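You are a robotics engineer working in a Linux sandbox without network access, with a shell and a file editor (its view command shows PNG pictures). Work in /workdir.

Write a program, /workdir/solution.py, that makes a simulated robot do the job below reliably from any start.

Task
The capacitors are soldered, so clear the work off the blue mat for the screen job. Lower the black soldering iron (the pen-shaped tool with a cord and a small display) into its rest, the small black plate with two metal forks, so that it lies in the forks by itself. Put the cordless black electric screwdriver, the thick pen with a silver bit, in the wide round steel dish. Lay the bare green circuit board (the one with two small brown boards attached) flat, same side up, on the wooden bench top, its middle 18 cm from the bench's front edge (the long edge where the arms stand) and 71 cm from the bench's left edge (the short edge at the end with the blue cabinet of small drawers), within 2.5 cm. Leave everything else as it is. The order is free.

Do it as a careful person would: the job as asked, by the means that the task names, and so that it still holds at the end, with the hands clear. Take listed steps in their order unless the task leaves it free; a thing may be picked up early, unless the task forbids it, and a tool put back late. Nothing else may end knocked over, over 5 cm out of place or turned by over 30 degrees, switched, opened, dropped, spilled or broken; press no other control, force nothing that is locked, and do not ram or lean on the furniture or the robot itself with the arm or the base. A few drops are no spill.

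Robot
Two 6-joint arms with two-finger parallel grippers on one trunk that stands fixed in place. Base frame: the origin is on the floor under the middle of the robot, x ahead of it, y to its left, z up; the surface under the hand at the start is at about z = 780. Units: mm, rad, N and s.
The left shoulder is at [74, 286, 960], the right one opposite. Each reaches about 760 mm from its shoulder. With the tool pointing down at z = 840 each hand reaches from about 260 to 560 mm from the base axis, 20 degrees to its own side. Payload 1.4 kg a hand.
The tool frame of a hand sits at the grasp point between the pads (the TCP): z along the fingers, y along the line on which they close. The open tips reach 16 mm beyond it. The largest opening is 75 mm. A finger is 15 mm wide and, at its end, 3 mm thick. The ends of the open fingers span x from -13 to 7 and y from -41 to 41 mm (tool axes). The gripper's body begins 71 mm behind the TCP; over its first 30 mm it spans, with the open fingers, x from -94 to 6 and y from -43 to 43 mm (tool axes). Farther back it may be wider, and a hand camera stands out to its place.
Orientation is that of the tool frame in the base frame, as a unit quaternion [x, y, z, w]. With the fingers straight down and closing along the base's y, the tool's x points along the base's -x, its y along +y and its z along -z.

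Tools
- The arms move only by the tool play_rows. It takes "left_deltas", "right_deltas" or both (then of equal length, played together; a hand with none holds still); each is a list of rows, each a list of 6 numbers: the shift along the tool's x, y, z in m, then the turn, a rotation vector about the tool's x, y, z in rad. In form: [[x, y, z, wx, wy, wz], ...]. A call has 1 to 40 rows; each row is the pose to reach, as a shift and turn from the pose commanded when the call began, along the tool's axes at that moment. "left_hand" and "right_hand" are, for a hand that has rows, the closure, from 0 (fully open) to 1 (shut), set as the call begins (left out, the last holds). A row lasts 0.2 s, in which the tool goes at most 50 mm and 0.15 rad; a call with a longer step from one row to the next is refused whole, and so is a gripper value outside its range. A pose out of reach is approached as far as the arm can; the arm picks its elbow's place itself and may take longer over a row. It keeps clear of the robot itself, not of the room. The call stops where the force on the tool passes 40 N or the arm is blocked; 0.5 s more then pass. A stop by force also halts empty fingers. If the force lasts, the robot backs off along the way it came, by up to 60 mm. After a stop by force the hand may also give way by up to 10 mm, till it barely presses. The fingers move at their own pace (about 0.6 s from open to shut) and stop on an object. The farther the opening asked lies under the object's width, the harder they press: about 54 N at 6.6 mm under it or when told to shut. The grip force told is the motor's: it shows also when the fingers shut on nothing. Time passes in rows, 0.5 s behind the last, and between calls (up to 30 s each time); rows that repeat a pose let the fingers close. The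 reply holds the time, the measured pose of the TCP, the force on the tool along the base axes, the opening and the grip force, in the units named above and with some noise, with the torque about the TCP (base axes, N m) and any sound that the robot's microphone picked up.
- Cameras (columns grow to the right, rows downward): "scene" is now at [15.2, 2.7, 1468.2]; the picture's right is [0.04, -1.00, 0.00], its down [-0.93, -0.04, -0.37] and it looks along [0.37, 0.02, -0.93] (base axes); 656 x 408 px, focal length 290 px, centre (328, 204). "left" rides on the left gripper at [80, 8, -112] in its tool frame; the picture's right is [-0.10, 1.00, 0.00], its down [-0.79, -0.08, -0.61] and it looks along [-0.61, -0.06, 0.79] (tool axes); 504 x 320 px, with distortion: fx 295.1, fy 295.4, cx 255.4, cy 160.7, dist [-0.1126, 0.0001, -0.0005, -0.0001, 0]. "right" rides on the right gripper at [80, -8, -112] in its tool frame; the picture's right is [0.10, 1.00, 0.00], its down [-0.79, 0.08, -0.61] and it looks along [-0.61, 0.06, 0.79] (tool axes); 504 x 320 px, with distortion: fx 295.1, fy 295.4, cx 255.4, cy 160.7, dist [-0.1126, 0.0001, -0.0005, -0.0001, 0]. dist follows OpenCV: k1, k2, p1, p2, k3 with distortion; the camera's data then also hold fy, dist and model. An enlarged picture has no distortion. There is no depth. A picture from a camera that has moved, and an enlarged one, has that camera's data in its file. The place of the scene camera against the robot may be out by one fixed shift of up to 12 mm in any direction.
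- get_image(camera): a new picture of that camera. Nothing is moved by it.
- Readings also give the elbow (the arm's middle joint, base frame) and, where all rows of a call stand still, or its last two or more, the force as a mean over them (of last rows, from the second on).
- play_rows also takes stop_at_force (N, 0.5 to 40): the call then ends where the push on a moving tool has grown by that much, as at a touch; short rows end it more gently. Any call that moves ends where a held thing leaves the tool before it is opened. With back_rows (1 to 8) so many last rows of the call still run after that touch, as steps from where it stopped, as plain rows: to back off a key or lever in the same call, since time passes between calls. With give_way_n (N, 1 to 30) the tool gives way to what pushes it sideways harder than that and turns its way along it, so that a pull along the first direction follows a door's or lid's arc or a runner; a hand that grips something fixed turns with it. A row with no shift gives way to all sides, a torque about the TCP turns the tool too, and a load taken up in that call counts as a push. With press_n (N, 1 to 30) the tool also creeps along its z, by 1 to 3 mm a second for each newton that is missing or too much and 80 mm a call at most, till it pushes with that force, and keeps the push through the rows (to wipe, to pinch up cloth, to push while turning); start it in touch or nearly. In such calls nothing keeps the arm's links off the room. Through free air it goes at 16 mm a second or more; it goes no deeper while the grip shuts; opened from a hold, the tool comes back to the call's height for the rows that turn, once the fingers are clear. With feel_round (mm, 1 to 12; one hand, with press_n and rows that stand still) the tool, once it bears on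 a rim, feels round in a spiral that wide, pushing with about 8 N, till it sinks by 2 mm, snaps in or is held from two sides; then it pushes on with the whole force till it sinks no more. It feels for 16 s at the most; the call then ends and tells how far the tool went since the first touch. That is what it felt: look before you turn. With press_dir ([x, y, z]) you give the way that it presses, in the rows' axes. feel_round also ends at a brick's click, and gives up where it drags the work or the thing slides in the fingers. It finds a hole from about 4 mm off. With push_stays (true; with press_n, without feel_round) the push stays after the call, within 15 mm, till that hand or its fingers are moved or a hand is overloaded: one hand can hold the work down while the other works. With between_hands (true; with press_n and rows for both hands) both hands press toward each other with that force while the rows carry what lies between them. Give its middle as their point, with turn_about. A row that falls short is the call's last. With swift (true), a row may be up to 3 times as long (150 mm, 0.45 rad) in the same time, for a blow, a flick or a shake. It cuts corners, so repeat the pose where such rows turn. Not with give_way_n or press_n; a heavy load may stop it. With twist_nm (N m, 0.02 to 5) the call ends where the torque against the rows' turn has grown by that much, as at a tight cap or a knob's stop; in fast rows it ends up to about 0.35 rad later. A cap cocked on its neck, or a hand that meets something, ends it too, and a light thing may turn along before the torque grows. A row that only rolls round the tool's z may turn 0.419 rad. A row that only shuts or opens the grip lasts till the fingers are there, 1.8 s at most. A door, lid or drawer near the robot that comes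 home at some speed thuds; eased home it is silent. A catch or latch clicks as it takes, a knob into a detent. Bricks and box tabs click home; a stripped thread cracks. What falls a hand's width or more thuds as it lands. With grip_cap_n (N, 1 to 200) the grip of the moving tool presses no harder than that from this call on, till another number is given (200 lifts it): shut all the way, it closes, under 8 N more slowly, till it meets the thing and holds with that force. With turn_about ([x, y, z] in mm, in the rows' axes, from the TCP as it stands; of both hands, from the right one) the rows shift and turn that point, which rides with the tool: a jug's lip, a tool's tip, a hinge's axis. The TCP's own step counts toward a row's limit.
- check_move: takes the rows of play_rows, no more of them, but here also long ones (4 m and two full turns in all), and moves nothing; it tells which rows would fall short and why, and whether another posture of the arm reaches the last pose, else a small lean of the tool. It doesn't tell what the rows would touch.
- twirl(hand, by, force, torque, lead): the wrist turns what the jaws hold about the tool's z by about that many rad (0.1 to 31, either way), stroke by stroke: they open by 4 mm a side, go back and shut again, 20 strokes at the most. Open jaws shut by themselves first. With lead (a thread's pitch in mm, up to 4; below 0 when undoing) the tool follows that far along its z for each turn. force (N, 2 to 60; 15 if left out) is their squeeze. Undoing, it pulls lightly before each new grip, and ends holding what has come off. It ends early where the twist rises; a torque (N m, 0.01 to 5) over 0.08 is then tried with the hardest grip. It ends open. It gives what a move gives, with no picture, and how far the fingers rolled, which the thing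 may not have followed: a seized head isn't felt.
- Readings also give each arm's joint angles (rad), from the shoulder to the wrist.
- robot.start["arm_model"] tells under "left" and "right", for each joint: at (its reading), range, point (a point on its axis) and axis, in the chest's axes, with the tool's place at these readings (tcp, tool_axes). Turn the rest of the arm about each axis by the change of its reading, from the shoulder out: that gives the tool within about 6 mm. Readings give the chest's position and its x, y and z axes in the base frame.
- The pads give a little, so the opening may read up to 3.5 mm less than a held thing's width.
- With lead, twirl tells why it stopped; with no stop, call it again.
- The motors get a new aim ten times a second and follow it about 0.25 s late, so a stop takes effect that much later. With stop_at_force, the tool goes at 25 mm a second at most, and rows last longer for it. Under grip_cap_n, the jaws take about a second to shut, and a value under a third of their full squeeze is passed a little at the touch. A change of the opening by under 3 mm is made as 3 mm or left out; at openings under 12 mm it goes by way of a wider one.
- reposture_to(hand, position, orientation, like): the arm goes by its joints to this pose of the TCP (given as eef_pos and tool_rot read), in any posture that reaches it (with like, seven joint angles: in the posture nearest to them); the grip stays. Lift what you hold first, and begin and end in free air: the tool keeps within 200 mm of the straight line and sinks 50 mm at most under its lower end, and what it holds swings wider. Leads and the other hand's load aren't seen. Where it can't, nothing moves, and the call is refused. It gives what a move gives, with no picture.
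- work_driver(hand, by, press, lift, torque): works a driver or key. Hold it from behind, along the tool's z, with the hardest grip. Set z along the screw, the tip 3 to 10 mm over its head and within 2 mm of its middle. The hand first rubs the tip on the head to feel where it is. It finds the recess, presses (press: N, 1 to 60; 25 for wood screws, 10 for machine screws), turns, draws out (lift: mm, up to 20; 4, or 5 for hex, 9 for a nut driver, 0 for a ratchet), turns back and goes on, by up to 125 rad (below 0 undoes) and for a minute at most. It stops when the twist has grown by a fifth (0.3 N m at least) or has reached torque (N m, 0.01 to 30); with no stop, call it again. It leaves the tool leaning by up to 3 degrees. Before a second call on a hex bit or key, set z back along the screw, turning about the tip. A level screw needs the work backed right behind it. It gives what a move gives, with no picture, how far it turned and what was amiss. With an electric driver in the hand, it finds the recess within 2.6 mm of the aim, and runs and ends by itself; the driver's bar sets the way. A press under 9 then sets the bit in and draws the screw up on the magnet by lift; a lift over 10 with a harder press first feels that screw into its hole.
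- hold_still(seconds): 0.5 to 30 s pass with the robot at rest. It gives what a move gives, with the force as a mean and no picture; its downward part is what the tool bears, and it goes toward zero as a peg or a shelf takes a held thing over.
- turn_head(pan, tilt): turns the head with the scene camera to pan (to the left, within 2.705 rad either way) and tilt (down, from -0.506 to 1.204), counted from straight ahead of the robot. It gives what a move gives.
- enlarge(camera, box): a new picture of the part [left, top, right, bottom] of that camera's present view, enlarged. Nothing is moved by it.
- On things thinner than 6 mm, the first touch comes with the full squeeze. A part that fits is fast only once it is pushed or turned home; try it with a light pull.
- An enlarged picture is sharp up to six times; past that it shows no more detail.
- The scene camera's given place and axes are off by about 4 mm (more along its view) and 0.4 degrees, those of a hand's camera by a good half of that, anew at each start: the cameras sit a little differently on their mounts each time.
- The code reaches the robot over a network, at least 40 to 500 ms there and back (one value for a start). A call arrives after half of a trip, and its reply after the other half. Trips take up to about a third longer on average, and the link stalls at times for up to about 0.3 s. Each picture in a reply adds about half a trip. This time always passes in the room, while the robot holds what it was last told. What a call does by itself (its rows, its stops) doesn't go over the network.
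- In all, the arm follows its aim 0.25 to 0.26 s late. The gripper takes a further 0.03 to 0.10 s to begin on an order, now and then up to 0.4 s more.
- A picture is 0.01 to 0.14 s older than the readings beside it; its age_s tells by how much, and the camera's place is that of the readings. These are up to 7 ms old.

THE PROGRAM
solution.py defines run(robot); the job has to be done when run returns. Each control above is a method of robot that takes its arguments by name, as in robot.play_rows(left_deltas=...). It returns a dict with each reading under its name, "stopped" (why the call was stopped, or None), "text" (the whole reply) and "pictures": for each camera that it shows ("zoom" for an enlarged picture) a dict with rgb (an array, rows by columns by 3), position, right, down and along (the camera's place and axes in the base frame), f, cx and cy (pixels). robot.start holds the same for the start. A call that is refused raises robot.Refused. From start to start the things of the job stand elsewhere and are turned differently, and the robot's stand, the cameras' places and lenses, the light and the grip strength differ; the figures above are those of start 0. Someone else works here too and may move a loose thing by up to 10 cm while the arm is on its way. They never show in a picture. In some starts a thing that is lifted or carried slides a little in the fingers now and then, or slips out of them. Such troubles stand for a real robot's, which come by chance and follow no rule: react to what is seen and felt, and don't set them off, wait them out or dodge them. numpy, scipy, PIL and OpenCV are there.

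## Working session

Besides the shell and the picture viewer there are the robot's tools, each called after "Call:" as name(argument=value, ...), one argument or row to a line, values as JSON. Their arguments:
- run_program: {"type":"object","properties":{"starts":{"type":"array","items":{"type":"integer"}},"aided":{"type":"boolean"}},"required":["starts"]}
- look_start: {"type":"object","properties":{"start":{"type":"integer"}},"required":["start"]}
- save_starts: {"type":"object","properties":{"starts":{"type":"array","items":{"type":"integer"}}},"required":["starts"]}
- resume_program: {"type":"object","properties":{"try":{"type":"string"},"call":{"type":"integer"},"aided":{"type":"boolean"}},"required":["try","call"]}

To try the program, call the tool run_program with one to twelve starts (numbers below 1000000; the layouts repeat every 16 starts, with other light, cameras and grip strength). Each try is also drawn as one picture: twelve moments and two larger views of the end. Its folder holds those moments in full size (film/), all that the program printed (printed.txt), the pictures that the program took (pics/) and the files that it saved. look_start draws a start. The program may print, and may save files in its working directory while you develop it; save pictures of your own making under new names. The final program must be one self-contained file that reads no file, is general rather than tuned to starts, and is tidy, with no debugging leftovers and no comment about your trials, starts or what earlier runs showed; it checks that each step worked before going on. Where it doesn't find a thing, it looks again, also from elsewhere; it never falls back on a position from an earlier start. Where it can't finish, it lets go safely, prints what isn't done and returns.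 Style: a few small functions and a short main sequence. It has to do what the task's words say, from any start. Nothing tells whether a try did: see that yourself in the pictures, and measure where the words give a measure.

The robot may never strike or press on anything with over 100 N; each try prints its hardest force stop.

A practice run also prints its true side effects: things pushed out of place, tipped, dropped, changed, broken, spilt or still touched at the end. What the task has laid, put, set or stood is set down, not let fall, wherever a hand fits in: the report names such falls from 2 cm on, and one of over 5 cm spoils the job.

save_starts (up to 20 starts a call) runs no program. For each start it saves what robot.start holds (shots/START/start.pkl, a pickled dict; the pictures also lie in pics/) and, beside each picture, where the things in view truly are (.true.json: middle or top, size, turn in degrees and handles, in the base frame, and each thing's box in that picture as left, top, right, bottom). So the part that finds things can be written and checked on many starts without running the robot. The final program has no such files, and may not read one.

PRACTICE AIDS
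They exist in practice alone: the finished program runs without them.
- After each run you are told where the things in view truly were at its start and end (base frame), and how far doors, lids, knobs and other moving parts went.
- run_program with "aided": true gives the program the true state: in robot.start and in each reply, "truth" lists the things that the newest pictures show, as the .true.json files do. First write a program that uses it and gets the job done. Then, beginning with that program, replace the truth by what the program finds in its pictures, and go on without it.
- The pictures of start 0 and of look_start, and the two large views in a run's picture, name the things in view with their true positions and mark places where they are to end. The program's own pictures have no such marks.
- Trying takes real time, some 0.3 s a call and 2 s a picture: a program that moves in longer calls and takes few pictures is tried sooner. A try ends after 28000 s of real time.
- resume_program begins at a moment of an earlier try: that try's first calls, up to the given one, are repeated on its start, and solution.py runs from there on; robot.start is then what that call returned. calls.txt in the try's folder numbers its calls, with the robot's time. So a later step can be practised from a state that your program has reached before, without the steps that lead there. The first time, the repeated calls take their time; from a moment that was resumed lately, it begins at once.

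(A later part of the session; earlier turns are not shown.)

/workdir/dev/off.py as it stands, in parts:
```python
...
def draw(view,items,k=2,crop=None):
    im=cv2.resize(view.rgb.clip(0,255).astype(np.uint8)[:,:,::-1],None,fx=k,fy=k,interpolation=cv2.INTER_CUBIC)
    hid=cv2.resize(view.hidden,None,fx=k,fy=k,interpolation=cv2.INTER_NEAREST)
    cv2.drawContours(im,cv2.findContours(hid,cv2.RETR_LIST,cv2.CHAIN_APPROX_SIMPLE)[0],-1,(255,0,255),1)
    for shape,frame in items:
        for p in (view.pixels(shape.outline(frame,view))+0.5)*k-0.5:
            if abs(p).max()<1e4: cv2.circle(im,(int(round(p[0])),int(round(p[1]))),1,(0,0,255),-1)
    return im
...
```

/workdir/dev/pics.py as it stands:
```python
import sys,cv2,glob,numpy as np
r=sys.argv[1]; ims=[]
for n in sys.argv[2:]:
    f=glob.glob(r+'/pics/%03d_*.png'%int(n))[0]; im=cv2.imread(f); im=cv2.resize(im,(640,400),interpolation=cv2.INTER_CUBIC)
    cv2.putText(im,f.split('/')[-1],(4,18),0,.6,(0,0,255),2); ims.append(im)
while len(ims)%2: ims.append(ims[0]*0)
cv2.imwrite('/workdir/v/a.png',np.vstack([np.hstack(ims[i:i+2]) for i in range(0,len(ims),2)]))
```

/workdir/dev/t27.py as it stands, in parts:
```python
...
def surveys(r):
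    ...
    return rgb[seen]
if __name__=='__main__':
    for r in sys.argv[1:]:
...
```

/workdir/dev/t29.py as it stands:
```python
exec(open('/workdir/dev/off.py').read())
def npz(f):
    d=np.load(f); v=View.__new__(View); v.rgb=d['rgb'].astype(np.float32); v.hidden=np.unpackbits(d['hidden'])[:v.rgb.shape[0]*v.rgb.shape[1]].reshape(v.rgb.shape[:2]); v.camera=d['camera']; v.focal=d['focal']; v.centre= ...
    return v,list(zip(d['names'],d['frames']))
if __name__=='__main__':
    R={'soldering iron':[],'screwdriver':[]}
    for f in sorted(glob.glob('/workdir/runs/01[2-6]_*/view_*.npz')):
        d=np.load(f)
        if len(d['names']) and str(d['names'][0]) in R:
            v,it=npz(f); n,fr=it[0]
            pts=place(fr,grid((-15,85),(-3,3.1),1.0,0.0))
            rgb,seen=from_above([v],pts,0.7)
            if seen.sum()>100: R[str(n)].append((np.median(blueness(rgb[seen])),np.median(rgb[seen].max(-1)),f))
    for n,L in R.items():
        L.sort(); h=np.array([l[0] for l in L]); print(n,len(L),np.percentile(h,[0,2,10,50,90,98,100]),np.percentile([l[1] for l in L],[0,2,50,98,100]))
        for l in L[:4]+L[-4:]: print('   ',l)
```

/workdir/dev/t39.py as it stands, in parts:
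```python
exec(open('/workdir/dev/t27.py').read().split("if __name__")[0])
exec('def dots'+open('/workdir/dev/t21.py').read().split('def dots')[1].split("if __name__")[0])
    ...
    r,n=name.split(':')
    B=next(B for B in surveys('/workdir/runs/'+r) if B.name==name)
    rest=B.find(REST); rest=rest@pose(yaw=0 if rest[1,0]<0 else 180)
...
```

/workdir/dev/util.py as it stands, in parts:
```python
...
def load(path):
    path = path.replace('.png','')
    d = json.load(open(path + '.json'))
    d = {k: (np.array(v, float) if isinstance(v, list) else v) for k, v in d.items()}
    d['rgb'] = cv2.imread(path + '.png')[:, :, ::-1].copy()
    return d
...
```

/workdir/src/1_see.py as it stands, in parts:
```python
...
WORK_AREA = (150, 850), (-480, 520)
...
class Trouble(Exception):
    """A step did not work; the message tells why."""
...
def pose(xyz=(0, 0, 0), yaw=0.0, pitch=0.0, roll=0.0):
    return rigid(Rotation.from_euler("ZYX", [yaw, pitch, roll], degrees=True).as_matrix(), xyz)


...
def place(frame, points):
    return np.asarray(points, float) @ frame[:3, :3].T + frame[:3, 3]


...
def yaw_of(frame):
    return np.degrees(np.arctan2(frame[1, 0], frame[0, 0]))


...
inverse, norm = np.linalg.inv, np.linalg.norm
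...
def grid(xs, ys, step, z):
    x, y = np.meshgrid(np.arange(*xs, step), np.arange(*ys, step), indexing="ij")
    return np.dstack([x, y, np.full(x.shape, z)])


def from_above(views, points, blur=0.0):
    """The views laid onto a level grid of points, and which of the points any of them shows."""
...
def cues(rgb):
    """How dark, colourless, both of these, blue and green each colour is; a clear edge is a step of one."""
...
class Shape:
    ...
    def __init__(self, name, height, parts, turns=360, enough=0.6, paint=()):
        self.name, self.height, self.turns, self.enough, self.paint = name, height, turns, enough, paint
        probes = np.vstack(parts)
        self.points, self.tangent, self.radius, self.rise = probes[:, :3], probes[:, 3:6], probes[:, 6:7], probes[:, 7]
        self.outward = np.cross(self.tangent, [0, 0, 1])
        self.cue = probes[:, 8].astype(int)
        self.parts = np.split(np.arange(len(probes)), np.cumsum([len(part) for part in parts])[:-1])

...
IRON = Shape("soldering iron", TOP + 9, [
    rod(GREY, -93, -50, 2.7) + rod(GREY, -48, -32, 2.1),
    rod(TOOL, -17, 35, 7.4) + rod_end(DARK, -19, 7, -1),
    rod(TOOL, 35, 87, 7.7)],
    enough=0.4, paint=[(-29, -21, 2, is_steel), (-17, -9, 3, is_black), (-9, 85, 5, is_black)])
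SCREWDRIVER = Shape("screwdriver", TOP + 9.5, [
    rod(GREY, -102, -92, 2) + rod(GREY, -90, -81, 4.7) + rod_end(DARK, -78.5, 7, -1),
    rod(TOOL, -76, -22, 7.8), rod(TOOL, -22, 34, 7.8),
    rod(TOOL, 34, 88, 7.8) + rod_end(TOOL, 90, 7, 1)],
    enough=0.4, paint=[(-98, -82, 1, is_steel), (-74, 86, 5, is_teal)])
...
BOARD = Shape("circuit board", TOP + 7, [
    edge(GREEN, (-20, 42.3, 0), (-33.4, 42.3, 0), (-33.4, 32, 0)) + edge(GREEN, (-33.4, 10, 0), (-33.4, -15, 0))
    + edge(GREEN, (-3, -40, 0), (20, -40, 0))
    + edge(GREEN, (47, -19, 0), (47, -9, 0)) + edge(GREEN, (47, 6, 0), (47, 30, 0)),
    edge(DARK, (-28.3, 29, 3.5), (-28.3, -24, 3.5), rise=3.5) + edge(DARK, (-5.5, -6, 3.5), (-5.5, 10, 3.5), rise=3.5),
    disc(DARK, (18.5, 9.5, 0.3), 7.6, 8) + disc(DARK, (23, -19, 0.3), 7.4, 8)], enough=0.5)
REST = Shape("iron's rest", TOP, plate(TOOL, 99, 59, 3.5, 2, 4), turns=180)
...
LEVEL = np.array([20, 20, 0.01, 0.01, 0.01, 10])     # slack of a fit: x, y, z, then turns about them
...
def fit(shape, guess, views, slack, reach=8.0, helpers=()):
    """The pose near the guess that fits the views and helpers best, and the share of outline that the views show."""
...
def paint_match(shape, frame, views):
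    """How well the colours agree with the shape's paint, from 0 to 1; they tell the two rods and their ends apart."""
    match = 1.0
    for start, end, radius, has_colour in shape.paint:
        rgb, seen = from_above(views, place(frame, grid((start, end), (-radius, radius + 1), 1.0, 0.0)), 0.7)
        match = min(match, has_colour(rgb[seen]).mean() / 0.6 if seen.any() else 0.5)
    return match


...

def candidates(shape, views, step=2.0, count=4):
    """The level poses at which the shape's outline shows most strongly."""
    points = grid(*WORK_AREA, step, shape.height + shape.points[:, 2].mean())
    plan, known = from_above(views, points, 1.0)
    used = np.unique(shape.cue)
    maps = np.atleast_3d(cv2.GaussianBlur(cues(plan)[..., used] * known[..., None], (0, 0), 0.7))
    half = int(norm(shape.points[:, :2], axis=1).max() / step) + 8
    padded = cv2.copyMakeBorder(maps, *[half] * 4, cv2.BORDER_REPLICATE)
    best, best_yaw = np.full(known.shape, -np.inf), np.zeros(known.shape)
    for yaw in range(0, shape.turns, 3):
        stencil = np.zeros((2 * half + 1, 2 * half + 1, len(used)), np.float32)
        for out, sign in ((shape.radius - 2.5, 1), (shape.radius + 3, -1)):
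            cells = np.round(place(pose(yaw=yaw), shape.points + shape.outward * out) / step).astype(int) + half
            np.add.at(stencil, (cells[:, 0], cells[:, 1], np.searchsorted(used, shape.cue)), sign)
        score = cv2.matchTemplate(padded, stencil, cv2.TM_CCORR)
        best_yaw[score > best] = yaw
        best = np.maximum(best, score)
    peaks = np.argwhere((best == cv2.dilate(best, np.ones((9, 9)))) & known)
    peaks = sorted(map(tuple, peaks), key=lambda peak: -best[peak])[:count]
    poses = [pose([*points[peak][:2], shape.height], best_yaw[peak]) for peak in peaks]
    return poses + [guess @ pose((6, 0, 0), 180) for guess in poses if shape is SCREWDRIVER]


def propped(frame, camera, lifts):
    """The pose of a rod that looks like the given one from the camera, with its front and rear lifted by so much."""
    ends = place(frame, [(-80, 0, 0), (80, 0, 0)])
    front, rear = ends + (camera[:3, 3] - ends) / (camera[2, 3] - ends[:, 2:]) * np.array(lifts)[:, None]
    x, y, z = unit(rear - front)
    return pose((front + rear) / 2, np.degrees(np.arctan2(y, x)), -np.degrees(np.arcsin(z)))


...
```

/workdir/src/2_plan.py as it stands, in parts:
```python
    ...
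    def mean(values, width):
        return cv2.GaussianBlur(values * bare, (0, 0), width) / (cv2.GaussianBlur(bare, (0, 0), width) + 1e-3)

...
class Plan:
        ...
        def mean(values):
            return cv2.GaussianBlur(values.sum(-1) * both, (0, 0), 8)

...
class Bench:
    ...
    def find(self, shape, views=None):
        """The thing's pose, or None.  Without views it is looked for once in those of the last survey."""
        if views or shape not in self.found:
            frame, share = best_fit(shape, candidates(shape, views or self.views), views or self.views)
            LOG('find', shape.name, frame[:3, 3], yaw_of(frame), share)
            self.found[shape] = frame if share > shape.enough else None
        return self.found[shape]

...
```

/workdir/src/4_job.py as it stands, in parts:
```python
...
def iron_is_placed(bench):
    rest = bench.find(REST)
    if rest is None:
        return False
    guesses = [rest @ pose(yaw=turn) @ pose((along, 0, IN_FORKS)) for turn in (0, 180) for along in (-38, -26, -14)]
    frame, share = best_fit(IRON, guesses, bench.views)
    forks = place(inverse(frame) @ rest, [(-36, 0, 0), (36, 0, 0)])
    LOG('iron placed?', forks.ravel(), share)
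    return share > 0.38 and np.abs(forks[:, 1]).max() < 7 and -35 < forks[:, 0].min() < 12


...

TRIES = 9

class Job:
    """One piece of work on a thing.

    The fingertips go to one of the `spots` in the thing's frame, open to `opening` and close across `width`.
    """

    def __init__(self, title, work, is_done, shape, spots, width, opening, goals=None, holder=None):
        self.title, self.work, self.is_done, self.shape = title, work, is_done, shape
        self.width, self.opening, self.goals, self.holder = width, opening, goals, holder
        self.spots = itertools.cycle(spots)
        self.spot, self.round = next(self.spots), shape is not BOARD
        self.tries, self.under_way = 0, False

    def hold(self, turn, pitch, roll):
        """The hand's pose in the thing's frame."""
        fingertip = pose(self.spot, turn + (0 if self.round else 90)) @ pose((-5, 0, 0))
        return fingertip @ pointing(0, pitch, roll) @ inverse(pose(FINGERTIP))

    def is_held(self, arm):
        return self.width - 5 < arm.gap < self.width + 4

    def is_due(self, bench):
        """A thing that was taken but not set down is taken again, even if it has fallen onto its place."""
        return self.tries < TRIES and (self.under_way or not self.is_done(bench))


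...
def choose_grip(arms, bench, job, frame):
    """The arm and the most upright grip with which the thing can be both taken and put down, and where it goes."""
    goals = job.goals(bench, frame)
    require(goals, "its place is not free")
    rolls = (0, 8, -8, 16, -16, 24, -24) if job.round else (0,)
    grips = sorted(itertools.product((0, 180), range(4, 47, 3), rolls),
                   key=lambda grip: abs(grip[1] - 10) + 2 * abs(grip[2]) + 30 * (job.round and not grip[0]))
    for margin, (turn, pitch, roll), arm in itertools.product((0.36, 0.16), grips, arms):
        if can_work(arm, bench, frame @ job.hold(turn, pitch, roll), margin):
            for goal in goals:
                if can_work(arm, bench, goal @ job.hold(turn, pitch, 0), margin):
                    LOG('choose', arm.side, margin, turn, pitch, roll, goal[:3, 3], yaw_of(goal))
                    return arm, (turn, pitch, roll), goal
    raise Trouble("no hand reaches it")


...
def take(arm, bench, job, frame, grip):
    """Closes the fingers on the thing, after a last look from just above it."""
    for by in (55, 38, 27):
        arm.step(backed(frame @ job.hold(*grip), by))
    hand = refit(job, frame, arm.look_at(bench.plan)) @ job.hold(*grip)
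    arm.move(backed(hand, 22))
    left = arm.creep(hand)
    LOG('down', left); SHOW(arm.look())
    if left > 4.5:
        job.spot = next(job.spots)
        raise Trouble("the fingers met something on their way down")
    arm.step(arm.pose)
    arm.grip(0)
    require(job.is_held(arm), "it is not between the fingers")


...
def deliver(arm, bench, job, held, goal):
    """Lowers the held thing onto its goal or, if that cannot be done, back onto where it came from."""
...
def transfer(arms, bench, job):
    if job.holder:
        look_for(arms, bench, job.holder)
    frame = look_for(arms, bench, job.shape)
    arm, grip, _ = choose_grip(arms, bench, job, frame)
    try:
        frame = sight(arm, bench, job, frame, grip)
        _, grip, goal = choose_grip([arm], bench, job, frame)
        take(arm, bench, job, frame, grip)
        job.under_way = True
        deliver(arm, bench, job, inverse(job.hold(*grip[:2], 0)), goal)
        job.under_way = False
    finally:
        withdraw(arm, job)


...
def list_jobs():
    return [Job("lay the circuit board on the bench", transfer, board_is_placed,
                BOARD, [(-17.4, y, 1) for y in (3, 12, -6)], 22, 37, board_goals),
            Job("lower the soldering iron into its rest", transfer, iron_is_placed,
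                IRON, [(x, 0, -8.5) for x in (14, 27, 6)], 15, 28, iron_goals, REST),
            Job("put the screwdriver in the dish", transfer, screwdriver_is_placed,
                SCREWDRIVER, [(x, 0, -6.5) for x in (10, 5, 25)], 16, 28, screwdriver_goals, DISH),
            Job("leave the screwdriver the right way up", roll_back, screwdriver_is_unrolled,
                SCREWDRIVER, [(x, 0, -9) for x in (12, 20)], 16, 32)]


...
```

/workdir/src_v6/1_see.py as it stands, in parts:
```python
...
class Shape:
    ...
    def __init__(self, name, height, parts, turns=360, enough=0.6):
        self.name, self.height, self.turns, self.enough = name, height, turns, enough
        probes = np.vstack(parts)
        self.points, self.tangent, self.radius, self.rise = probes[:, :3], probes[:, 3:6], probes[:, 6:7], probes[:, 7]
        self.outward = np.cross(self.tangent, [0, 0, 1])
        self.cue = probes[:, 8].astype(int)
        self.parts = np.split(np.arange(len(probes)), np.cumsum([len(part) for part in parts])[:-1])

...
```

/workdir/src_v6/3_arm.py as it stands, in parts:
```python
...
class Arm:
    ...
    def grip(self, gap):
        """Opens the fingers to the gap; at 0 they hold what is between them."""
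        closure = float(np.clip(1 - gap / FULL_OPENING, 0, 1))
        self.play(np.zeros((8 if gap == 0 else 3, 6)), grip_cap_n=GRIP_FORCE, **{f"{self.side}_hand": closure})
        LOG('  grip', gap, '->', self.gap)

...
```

View /workdir/v/a.png

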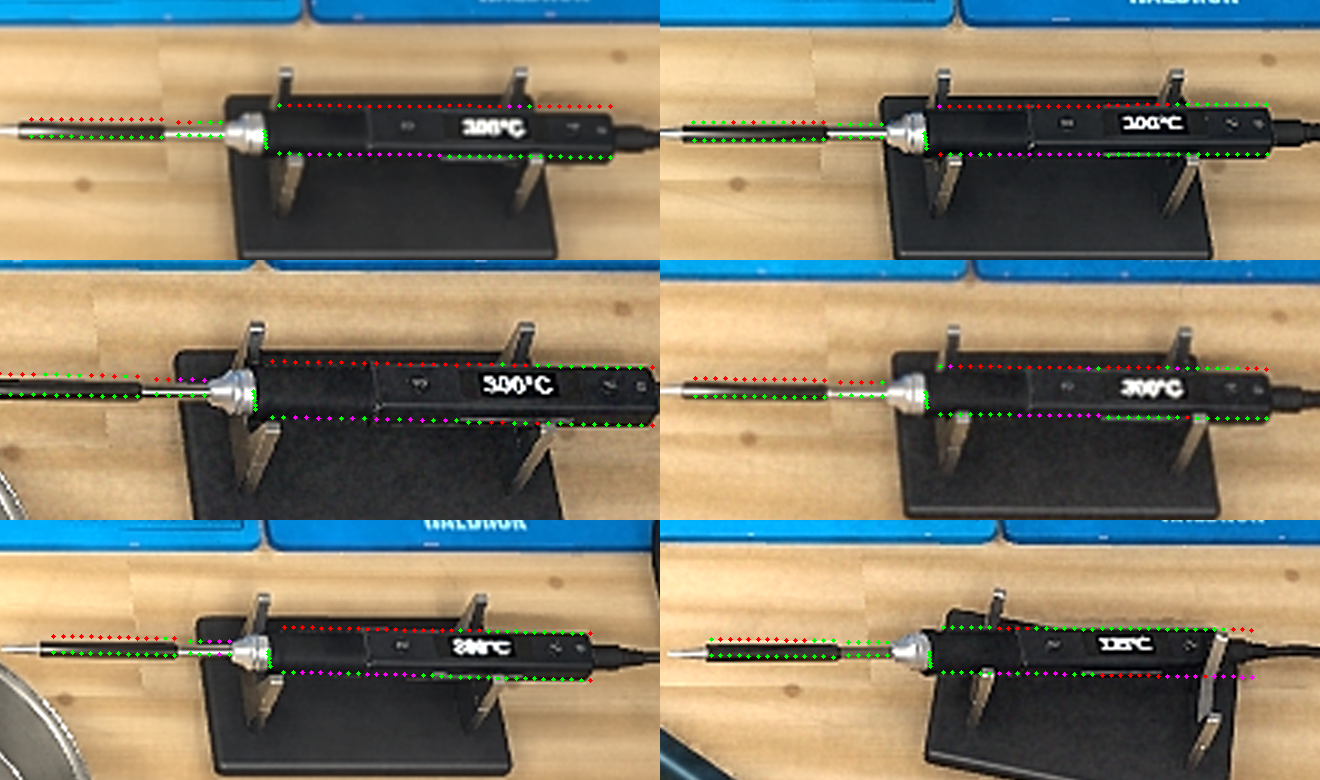

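```bash
cd /workdir && python3 - <<'EOF'
p='/workdir/src/4_job.py'; s=open(p).read()
s=s.replace("for turn in (0, 180) for along in (-38, -26, -14)]","for turn in (0, 180) for along in range(-44, -5, 7)]")
s=s.replace("return share > 0.38 and np.abs(forks","return share > 0.27 and np.abs(forks")
open(p,'w').write(s)
EOF
cat > dev/t40.py <<'EOF'
exec(open('/workdir/dev/t27.py').read().split("if __name__")[0])
def LOG(*a):
    if a[0]=='find': print('   ',*a)
for r in sys.argv[1:]:
    for B in list(surveys('/workdir/runs/'+r))[3:11]:
        print(B.name); B.find(IRON); B.find(SCREWDRIVER); B.find(REST)
EOF
python3 dev/t40.py 017_start1011; python3 dev/pics.py runs/017_start1011 263 320 376 418 479 525
```

```text
017_start1011:162
    find soldering iron [579.11 -56.39 789.  ] -135.07793437253946 0.0
    find screwdriver [557.24 -77.32 789.5 ] -134.90369351529702 0.9562908496732025
    find iron's rest [ 405.47 -172.67  780.  ] 77.16805435181641 0.7805059523809523
017_start1011:204
    find soldering iron [425.88   4.1  789.  ] -128.53452858720615 0.0
    find screwdriver [412.82 -12.05 789.5 ] -128.62810983045048 0.9264705882352942
    find iron's rest [ 405.66 -172.69  780.  ] 77.17010279262355 0.7299107142857143
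017_start1011:262
    find soldering iron [413.94   4.05 789.  ] -128.79904143712633 0.0
    find screwdriver [404.32  -7.6  789.5 ] -128.79334400401598 0.9632352941176471
    find iron's rest [ 405.71 -172.64  780.  ] 77.31540094407546 0.7038690476190477
017_start1011:319
    find soldering iron [411.88   6.09 789.  ] -128.47143371396794 0.0
    find screwdriver [402.23  -5.78 789.5 ] -128.49211609428153 0.9632352941176471
    find iron's rest [ 405.71 -172.59  780.  ] 77.3616344502573 0.7388392857142857
017_start1011:375
    find soldering iron [421.68  10.25 789.  ] -127.99567611775026 0.0
    find screwdriver [407.92  -7.19 789.5 ] -128.12574699070905 0.9264705882352942
    find iron's rest [ 405.62 -172.59  780.  ] 77.34854504778544 0.8177083333333334
017_start1011:417
    find soldering iron [415.48  -5.64 789.  ] -124.82774870725605 0.0
    find screwdriver [398.37 -29.87 789.5 ] -124.77365144345599 0.9632352941176471
    find iron's rest [ 405.64 -172.59  780.  ] 77.38811046944438 0.7395833333333334
017_start1011:478
    find soldering iron [408.02 -12.02 789.  ] -125.29630473010829 0.0
    find screwdriver [394.16 -31.24 789.5 ] -125.34379100021148 0.9632352941176471
    find iron's rest [ 405.68 -172.6   780.  ] 77.43837259943582 0.7738095238095237
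017_start1011:524
    find soldering iron [813.99  39.43 789.  ] -179.77856437207848 0.0
    find screwdriver [785.36 116.63 789.5 ] -171.29254332477817 0.0
    find iron's rest [ 408.21 -173.64  780.  ] 73.76140454855884 0.5654761904761905
```

View /workdir/v/a.png

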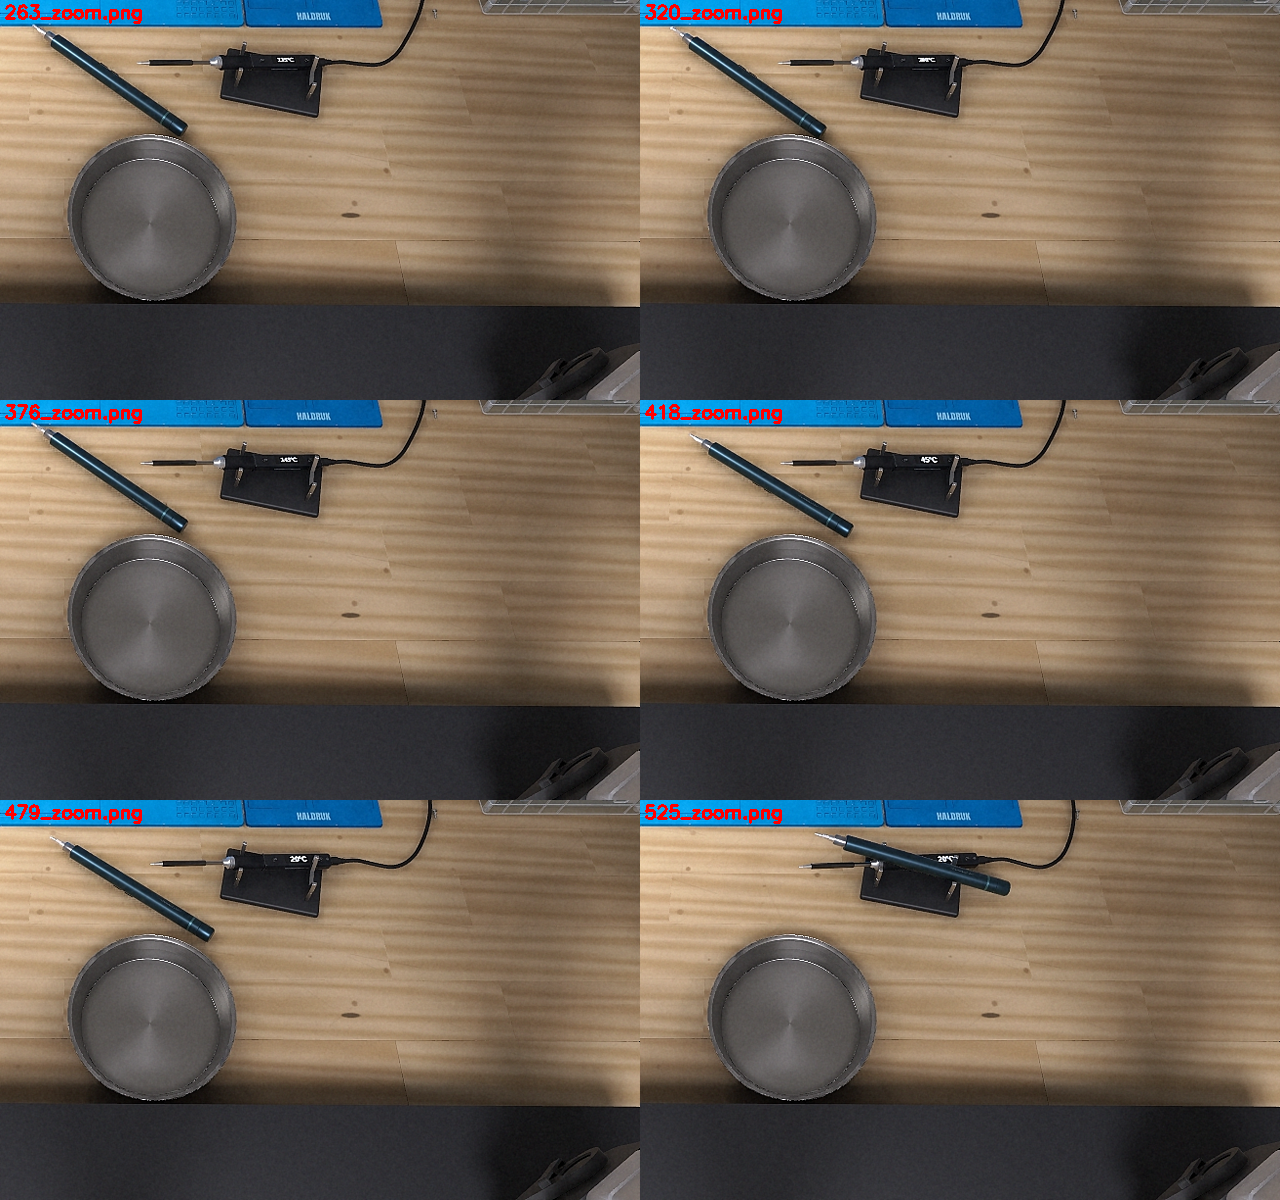

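```bash
cd /workdir && python3 - <<'EOF'
p='/workdir/src/1_see.py'; s=open(p).read()
a=s.index('def candidates('); b=s.index('def propped(')
s=s[:a]+'''def candidates(shape, views, step=2.0, count=4):
    """The level poses at which the shape's outline and paint show most strongly."""
    def sweep(layer, spots, weights):
        """For each place of the turned shape, the weighted sum of the layer over these of its spots."""
        cells = np.round(place(pose(yaw=yaw), spots)[:, :2] / step).astype(int)
        half = np.abs(cells).max(0)
        stencil = np.zeros(2 * half + 1, np.float32)
        np.add.at(stencil, tuple((cells + half).T), weights)
        return cv2.filter2D(layer, -1, stencil, borderType=cv2.BORDER_REPLICATE)

    points = grid(*WORK_AREA, step, shape.height + shape.points[:, 2].mean())
    plan, known = from_above(views, points, 1.0)
    layers = cv2.split(cv2.GaussianBlur(cues(plan) * known[..., None], (0, 0), 0.7))
    painted = [(np.float32(has_colour(plan) & known), stretch[:, stretch.shape[1] // 2]) for stretch, has_colour in shape.paint]
    sides = np.vstack([shape.points + shape.outward * (shape.radius + out) for out in (-2.5, 3)])
    best, best_yaw = np.full(known.shape, -np.inf), np.zeros(known.shape)
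    for yaw in range(0, shape.turns, 3):
        score = sum(sweep(layers[cue], sides, np.kron([1, -1], shape.cue == cue)) for cue in np.unique(shape.cue))
        for layer, spots in painted:
            score *= 0.3 + np.minimum(sweep(layer, spots, 1 / len(spots)), 0.7)
        best_yaw[score > best] = yaw
        best = np.maximum(best, score)
    peaks = np.argwhere((best == cv2.dilate(best, np.ones((9, 9)))) & known)
    peaks = sorted(map(tuple, peaks), key=lambda peak: -best[peak])[:count]
    return [pose([*points[peak][:2], shape.height], best_yaw[peak]) for peak in peaks]


'''+s[b:]
s=s.replace('''    for start, end, radius, has_colour in shape.paint:
        rgb, seen = from_above(views, place(frame, grid((start, end), (-radius, radius + 1), 1.0, 0.0)), 0.7)
''','''    for stretch, has_colour in shape.paint:
        rgb, seen = from_above(views, place(frame, stretch), 0.7)
''')
s=s.replace('''        self.name, self.height, self.turns, self.enough, self.paint = name, height, turns, enough, paint
''','''        self.name, self.height, self.turns, self.enough = name, height, turns, enough
        self.paint = [(grid((start, end), (-wide, wide + 1), 1.0, 0.0), test) for start, end, wide, test in paint]
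''')
open(p,'w').write(s)
EOF
cat > dev/t41.py <<'EOF'
import sys
part=int(sys.argv[1]); sys.argv=sys.argv[:1]
exec(open('/workdir/dev/t27.py').read().split("if __name__")[0])
cv2.setNumThreads(1)
L=[]
def LOG(*a): L.append(a)
for r in sorted(glob.glob('/workdir/runs/01[67]_*'))[part::2]:
    S=list(surveys(r)); 
    pick=S[1:4] if '1011' not in r else S[3:10]
    for B in pick:
        del L[:]; t=time.time(); B.find(IRON); t=time.time()-t; B.find(SCREWDRIVER); B.find(REST)
        print(B.name,' | '.join('%s (%d,%d,%d) %.2f'%(x[1][:5],*x[2][:2],x[3],x[4]) for x in L if x[0]=='find'),'%.1fs'%t,flush=True)
EOF
export OMP_NUM_THREADS=1 OPENBLAS_NUM_THREADS=1; timeout 560 python3 dev/t41.py 0 > v/o0.txt & timeout 560 python3 dev/t41.py 1 > v/o1.txt; wait; sort v/o0.txt v/o1.txt
```

```text
016_start41:072 solde (534,-50,-83) 0.94 | screw (561,-73,-134) 0.74 | iron' (419,-169,90) 0.95 6.5s
016_start41:127 solde (436,-148,-89) 0.47 | screw (561,-73,-134) 0.94 | iron' (420,-169,89) 0.75 6.0s
016_start41:182 solde (436,-148,-89) 0.45 | screw (334,42,-138) 0.69 | iron' (420,-169,90) 0.75 6.5s
016_start42:077 solde (517,-41,-83) 0.83 | screw (544,-65,-134) 0.82 | iron' (402,-161,89) 0.95 6.3s
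016_start42:133 solde (419,-137,-88) 0.64 | screw (544,-65,-134) 0.96 | iron' (402,-161,89) 0.86 6.2s
016_start42:188 solde (419,-137,-89) 0.61 | screw (293,-2,-123) 0.68 | iron' (402,-161,89) 0.85 6.4s
016_start43:060 solde (520,12,-83) 0.96 | screw (547,-12,-134) 0.86 | iron' (405,-108,89) 0.95 6.5s
016_start43:115 solde (520,12,-83) 0.96 | screw (547,-12,-134) 0.85 | iron' (405,-108,89) 0.95 6.7s
016_start43:159 solde (499,19,-84) 0.90 | screw (547,-12,-134) 0.88 | iron' (405,-108,89) 0.95 6.5s
016_start44:072 solde (531,-54,-83) 0.76 | screw (557,-78,-134) 0.74 | iron' (416,-174,89) 0.97 6.4s
016_start44:128 solde (433,-181,88) 0.50 | screw (557,-78,-134) 0.86 | iron' (416,-174,89) 0.77 6.4s
016_start44:186 solde (434,-181,88) 0.49 | screw (300,-31,-124) 0.68 | iron' (416,-174,89) 0.77 6.4s
016_start45:063 solde (518,-92,-83) 0.93 | screw (544,-115,-134) 0.75 | iron' (403,-212,90) 0.91 6.5s
016_start45:105 solde (518,-92,-83) 0.96 | screw (544,-115,-134) 0.77 | iron' (403,-212,90) 0.91 6.7s
016_start45:158 solde (518,-92,-83) 0.98 | screw (544,-115,-134) 0.75 | iron' (403,-211,90) 0.91 6.4s
016_start46:073 solde (524,-55,-83) 0.93 | screw (551,-78,-134) 0.60 | iron' (409,-175,89) 0.94 6.6s
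016_start46:130 solde (425,-153,-89) 0.58 | screw (551,-78,-134) 0.61 | iron' (409,-175,89) 0.71 6.6s
016_start46:187 solde (425,-153,-89) 0.59 | screw (305,28,-137) 0.75 | iron' (409,-175,89) 0.76 6.4s
017_start1008:072 solde (517,-97,-84) 0.93 | screw (544,-121,-135) 0.81 | iron' (402,-216,89) 0.91 6.3s
017_start1008:125 solde (420,-186,-88) 0.46 | screw (544,-121,-135) 0.94 | iron' (402,-217,89) 0.85 6.2s
017_start1008:182 solde (420,-186,-88) 0.61 | screw (388,-15,-139) 0.73 | iron' (402,-217,89) 0.85 6.2s
017_start1009:070 solde (521,-43,-83) 0.94 | screw (547,-66,-135) 0.80 | iron' (405,-162,89) 0.95 6.6s
017_start1009:122 solde (420,-142,-87) 0.61 | screw (548,-66,-134) 0.92 | iron' (405,-162,89) 0.76 6.5s
017_start1009:174 solde (421,-142,-87) 0.57 | screw (306,60,-137) 0.67 | iron' (405,-162,89) 0.76 6.4s
017_start1010:069 solde (528,-52,-83) 0.91 | screw (555,-75,-134) 0.71 | iron' (414,-173,90) 0.95 6.3s
017_start1010:121 solde (429,-153,-89) 0.55 | screw (555,-75,-134) 0.88 | iron' (414,-173,90) 0.80 6.2s
017_start1010:180 solde (429,-153,-89) 0.57 | screw (301,-26,-124) 0.67 | iron' (414,-173,90) 0.80 6.5s
017_start1011:162 solde (427,-142,-100) 0.45 | screw (557,-77,-134) 0.96 | iron' (405,-172,77) 0.78 6.2s
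017_start1011:204 solde (427,-135,-82) 0.83 | screw (412,-12,-128) 0.93 | iron' (405,-172,77) 0.73 6.2s
017_start1011:262 solde (426,-142,-90) 0.68 | screw (404,-7,-128) 0.96 | iron' (405,-172,77) 0.70 6.6s
017_start1011:319 solde (426,-143,-90) 0.71 | screw (402,-5,-128) 0.96 | iron' (405,-172,77) 0.74 6.5s
017_start1011:375 solde (426,-145,-90) 0.69 | screw (407,-7,-128) 0.93 | iron' (405,-172,77) 0.82 6.4s
017_start1011:417 solde (426,-145,-90) 0.67 | screw (398,-29,-124) 0.96 | iron' (405,-172,77) 0.74 6.5s
017_start1011:478 solde (426,-155,-89) 0.77 | screw (394,-31,-125) 0.96 | iron' (405,-172,77) 0.77 6.9s
017_start1012:069 solde (520,-42,-83) 0.96 | screw (547,-65,-134) 0.75 | iron' (405,-161,89) 0.95 6.4s
017_start1012:123 solde (420,-138,-87) 0.52 | screw (547,-65,-134) 0.96 | iron' (405,-161,89) 0.79 6.5s
017_start1012:175 solde (420,-138,-87) 0.48 | screw (532,-64,-135) 0.92 | iron' (405,-161,89) 0.79 6.5s
017_start1013:070 solde (525,-1,-83) 0.94 | screw (552,-26,-134) 0.89 | iron' (411,-123,90) 0.95 6.5s
017_start1013:111 solde (521,1,-85) 0.94 | screw (552,-26,-134) 0.90 | iron' (411,-123,90) 0.95 6.6s
017_start1013:163 solde (427,-104,-89) 0.55 | screw (552,-26,-134) 0.98 | iron' (411,-123,90) 0.86 6.3s
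017_start1014:074 solde (582,-106,-83) 0.86 | screw (608,-128,-134) 0.73 | iron' (467,-225,89) 0.90 6.6s
017_start1014:126 solde (484,-206,-90) 0.92 | screw (608,-128,-134) 0.86 | iron' (467,-225,90) 0.80 6.5s
017_start1014:182 solde (484,-206,-90) 0.95 | screw (366,-30,-139) 0.77 | iron' (467,-225,89) 0.75 6.8s
017_start1015:070 solde (524,8,-83) 0.96 | screw (551,-17,-134) 0.89 | iron' (410,-113,90) 0.95 6.3s
017_start1015:126 solde (426,-88,-88) 0.60 | screw (551,-17,-134) 1.00 | iron' (410,-113,90) 0.79 6.6s
017_start1015:179 solde (426,-88,-88) 0.58 | screw (298,30,-123) 0.64 | iron' (410,-113,89) 0.79 6.4s
017_start1016:070 solde (521,7,-83) 0.80 | screw (548,-17,-134) 0.77 | iron' (406,-113,89) 0.97 6.4s
017_start1016:125 solde (672,362,177) 0.40 | screw (422,-97,-87) 0.48 | iron' (406,-113,90) 0.78 6.3s
017_start1016:132 solde (672,362,177) 0.39 | screw (422,-97,-87) 0.46 | iron' (406,-113,90) 0.78 6.4s
017_start1017:068 solde (529,-52,-83) 0.95 | screw (556,-76,-134) 0.66 | iron' (414,-173,90) 0.95 6.5s
017_start1017:122 solde (430,-151,-89) 0.56 | screw (556,-76,-134) 0.77 | iron' (414,-173,90) 0.76 6.2s
017_start1017:173 solde (430,-151,-89) 0.57 | screw (323,37,-137) 0.84 | iron' (414,-173,90) 0.80 6.3s
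```

```bash
cd /workdir && sed -i 's/paint=\[(-29, -21, 2, is_steel)/paint=[(-40, -21, 1, is_steel)/' src/1_see.py && cat > dev/t42.py <<'EOF'
exec(open('/workdir/dev/t29.py').read().split("if __name__")[0])
ims=[]
for r in sorted(glob.glob('/workdir/runs/01[56]_*')):
    fs=sorted(glob.glob(r+'/view_*.npz')); last=None
    for i,f in enumerate(fs[:-1]):
        d=np.load(f)
        if len(d['names']) and d['names'][0]=='soldering iron' and d['frames'][0][0,3]<480 and abs(d['frames'][0][2,3]-812)<12 and not len(np.load(fs[i+1])['names']): last=i
    if last is None: continue
    fr=np.load(fs[last])['frames'][0]; fr=pose((*fr[:2,3],812),yaw_of(fr))
    v,_=npz(fs[last+1])
    out=[]
    for dy in (-4,0,4):
        g,s=fit(IRON,fr@pose((0,dy,0)),[v],LEVEL*[0.02,1,1,1,1,1],7); out.append((round(float(s),2),round(float((inverse(fr)@g@pose((14,0,0)))[1,3]),1)))
    print(r[-14:],out)
    if len(ims)<6: ims.append(cv2.resize(draw(v,[(IRON,g)],k=2),(672,427)))
cv2.imwrite('/workdir/v/a.png',np.vstack([np.hstack(ims[i:i+2]) for i in range(0,len(ims),2)]))
EOF
python3 dev/t42.py
```

```text
ns/015_start28 [(0.22, -1.7), (0.22, -0.8), (0.22, 4.8)]
ns/015_start32 [(0.19, 0.1), (0.32, 1.5), (0.4, 1.8)]
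ns/015_start33 [(0.48, 0.6), (0.48, 0.8), (0.09, 5.5)]
ns/015_start35 [(0.5, 0.8), (0.5, 1.0), (0.52, 2.0)]
ns/015_start38 [(0.22, -0.8), (0.21, -0.2), (0.37, 7.3)]
uns/015_start7 [(0.38, -5.6), (0.36, 2.3), (0.45, 4.5)]
ns/016_start41 [(0.47, 0.2), (0.46, 2.0), (0.47, 0.7)]
ns/016_start42 [(0.24, 0.2), (0.24, 1.0), (0.23, 1.4)]
ns/016_start43 [(0.35, 0.3), (0.43, 2.9), (0.44, 3.1)]
ns/016_start44 [(0.49, -1.2), (0.49, -1.1), (0.34, 5.2)]
ns/016_start45 [(0.15, -5.2), (0.06, 2.4), (0.39, 3.8)]
ns/016_start46 [(0.48, 0.3), (0.49, 0.5), (0.5, 0.8)]
```

View /workdir/v/a.png

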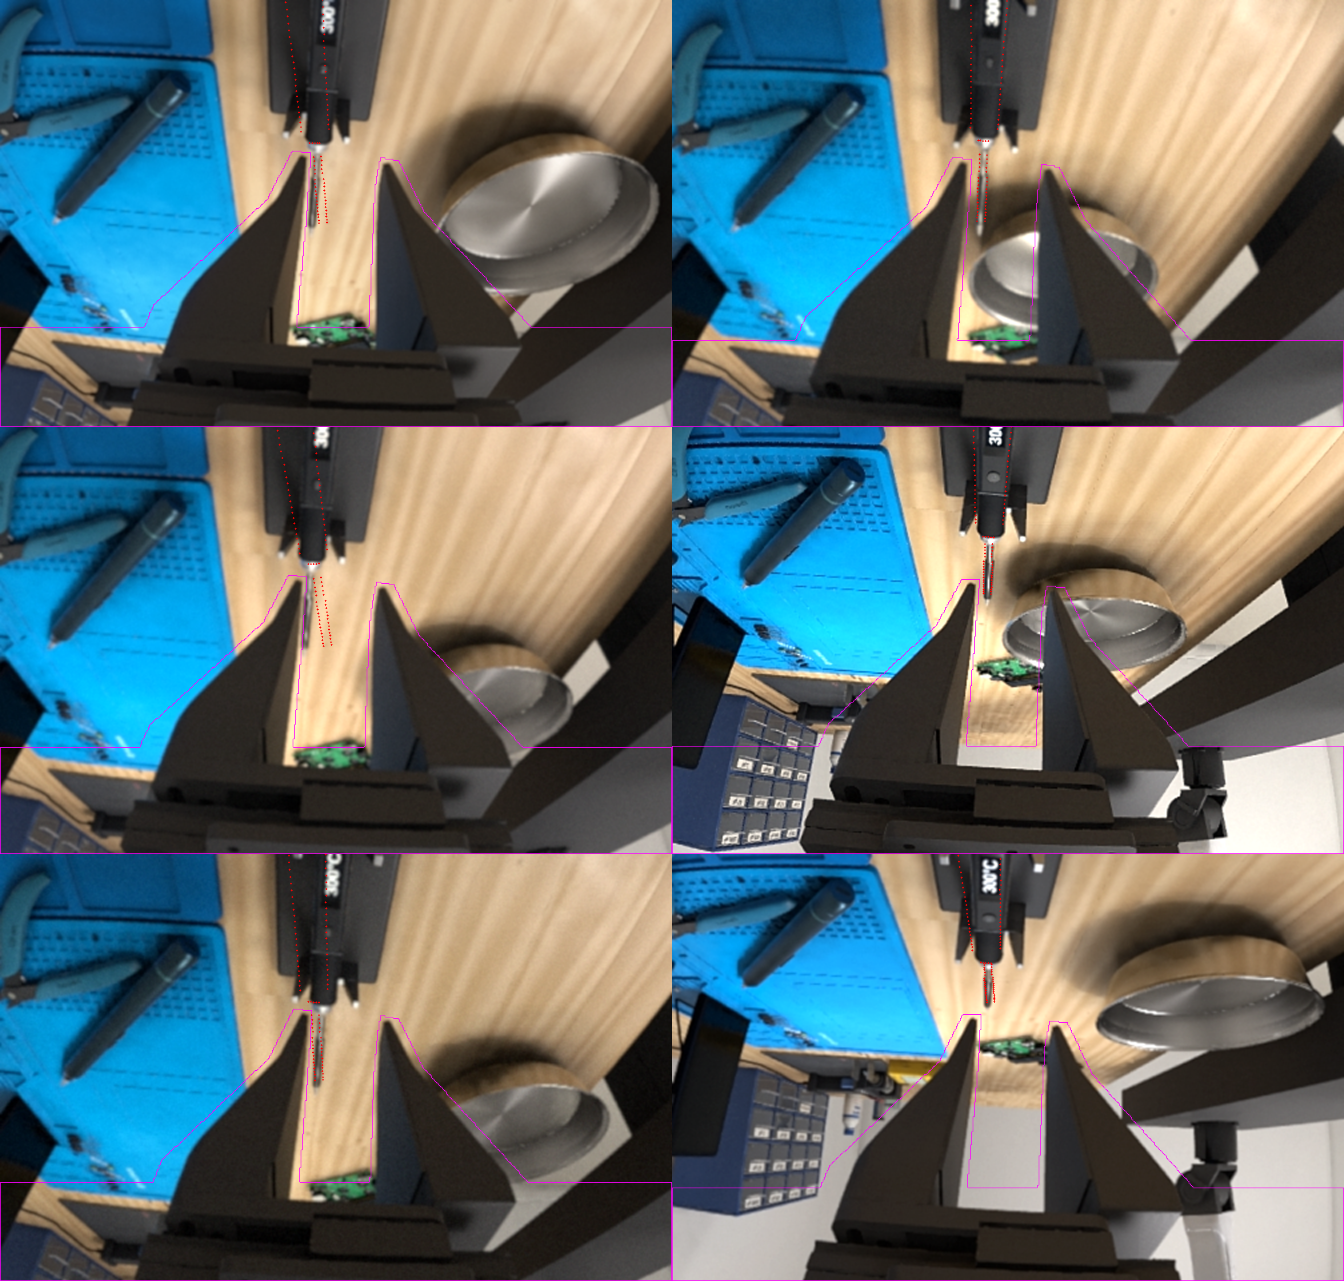

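```bash
cd /workdir && for f in runs/01[2-6]*/log.txt; do if grep -q "TROUBLE.*left the tool" $f; then echo "== $f"; awk '/JOB/{job=$0} /grip 0 ->/{n=0} /step/{n++; last=$0} /TROUBLE.*left the tool/{want=1} /step.*left the tool/{print substr(job,5,32), "step#",n, substr($0,8,32), substr($0,index($0,"stopped in"),18)} ' $f; fi; done | cut -c1-140
```

```text
== runs/012_start10/log.txt
 step# 2  step [502.5 -70.1 861.6] miss [ stopped in row 5 (
 step# 2  step [485.7 -72.3 861.8] miss [ stopped in row 5 (
== runs/012_start13/log.txt
 step# 1  step [546.6  44.  823.3] miss [ stopped in row 5 (
 step# 1  step [ 539.5 -143.3  820.7] mis stopped in row 5 (
 step# 2  step [ 537.9 -143.5  818.5] mis stopped in row 1 (
== runs/014_start7/log.txt
 step# 3  step [353.4 280.4 835.9] miss [ stopped in row 7 (
== runs/014_start9/log.txt
 step# 1  step [535.8 -73.6 819.9] miss [ stopped in row 5 (
 step# 2  step [518.8 -70.2 861.6] miss [ stopped in row 6 (
 step# 1  step [499.5 -54.6 822.6] miss [ stopped in row 5 (
== runs/015_start32/log.txt
 step# 2  step [ 497.5 -116.5  861.3] mis stopped in row 5 (
== runs/015_start7/log.txt
 step# 2  step [541.4 160.5 835.9] miss [ stopped in row 4 (
== runs/016_start43/log.txt
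JOB lay the circuit board on the step# 2  step [537.6 156.6 836. ] miss [ stopped in row 4 (
JOB lower the soldering iron int step# 2  step [495.2 -14.9 862.1] miss [ stopped in row 6 (
== runs/016_start45/log.txt
JOB lay the circuit board on the step# 3  step [338.1 158.9 835.6] miss [ stopped in row 9 (
JOB lay the circuit board on the step# 1  step [399.1 129.4 822.1] miss [ stopped in row 5 (
JOB lower the soldering iron int step# 2  step [ 496.9 -106.7  861.8] mis stopped in row 6 (
```

```bash
cd /workdir && python3 - <<'EOF'
p='/workdir/src/4_job.py'; s=open(p).read()
s=s.replace("TRIES = 9","TRIES = 12")
s=s.replace('''    The fingertips go to one of the `spots` in the thing's frame, open to `opening` and close across `width`.
''','''    The fingertips go to the first of the `spots` in the thing's frame that has not proved `blocked`,
    open to `opening` and close across `width`.
''')
s=s.replace('''        self.spots = itertools.cycle(spots)
        self.spot, self.round = next(self.spots), shape is not BOARD
        self.tries, self.under_way = 0, False
''','''        self.spots, self.round = spots, shape is not BOARD
        self.tries, self.blocked, self.under_way = 0, 0, False
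''')
s=s.replace('''        fingertip = pose(self.spot, turn + (0 if self.round else 90)) @ pose((-5, 0, 0))
''','''        spot = self.spots[self.blocked % len(self.spots)]
        fingertip = pose(spot, turn + (0 if self.round else 90)) @ pose((-5, 0, 0))
''')
s=s.replace('''                    return arm, (turn, pitch, roll), goal
    raise Trouble("no hand reaches it")''','''                    return arm, (turn, pitch, roll), goal
    job.blocked += 1
    raise Trouble("no hand reaches it")''')
s=s.replace("        job.spot = next(job.spots)\n","        job.blocked += 1\n")
s=s.replace('''        job.under_way = True
        deliver(arm, bench, job, inverse(job.hold(*grip[:2], 0)), goal)
''','''        held = inverse(job.hold(*grip[:2], 0))
        job.blocked, job.under_way = 0, True
        deliver(arm, bench, job, held, goal)
''')
s=s.replace("[(x, 0, -6.5) for x in (10, 5, 25)], 16, 28,","[(x, 0, -6.5) for x in (16, 50, -36)], 16, 26,")
s=s.replace("[(x, 0, -9) for x in (12, 20)], 16, 32)","[(x, 0, -9) for x in (20, 28)], 16, 32)")
open(p,'w').write(s)
EOF
dev/build.sh && echo ok
```

```text
ok
```

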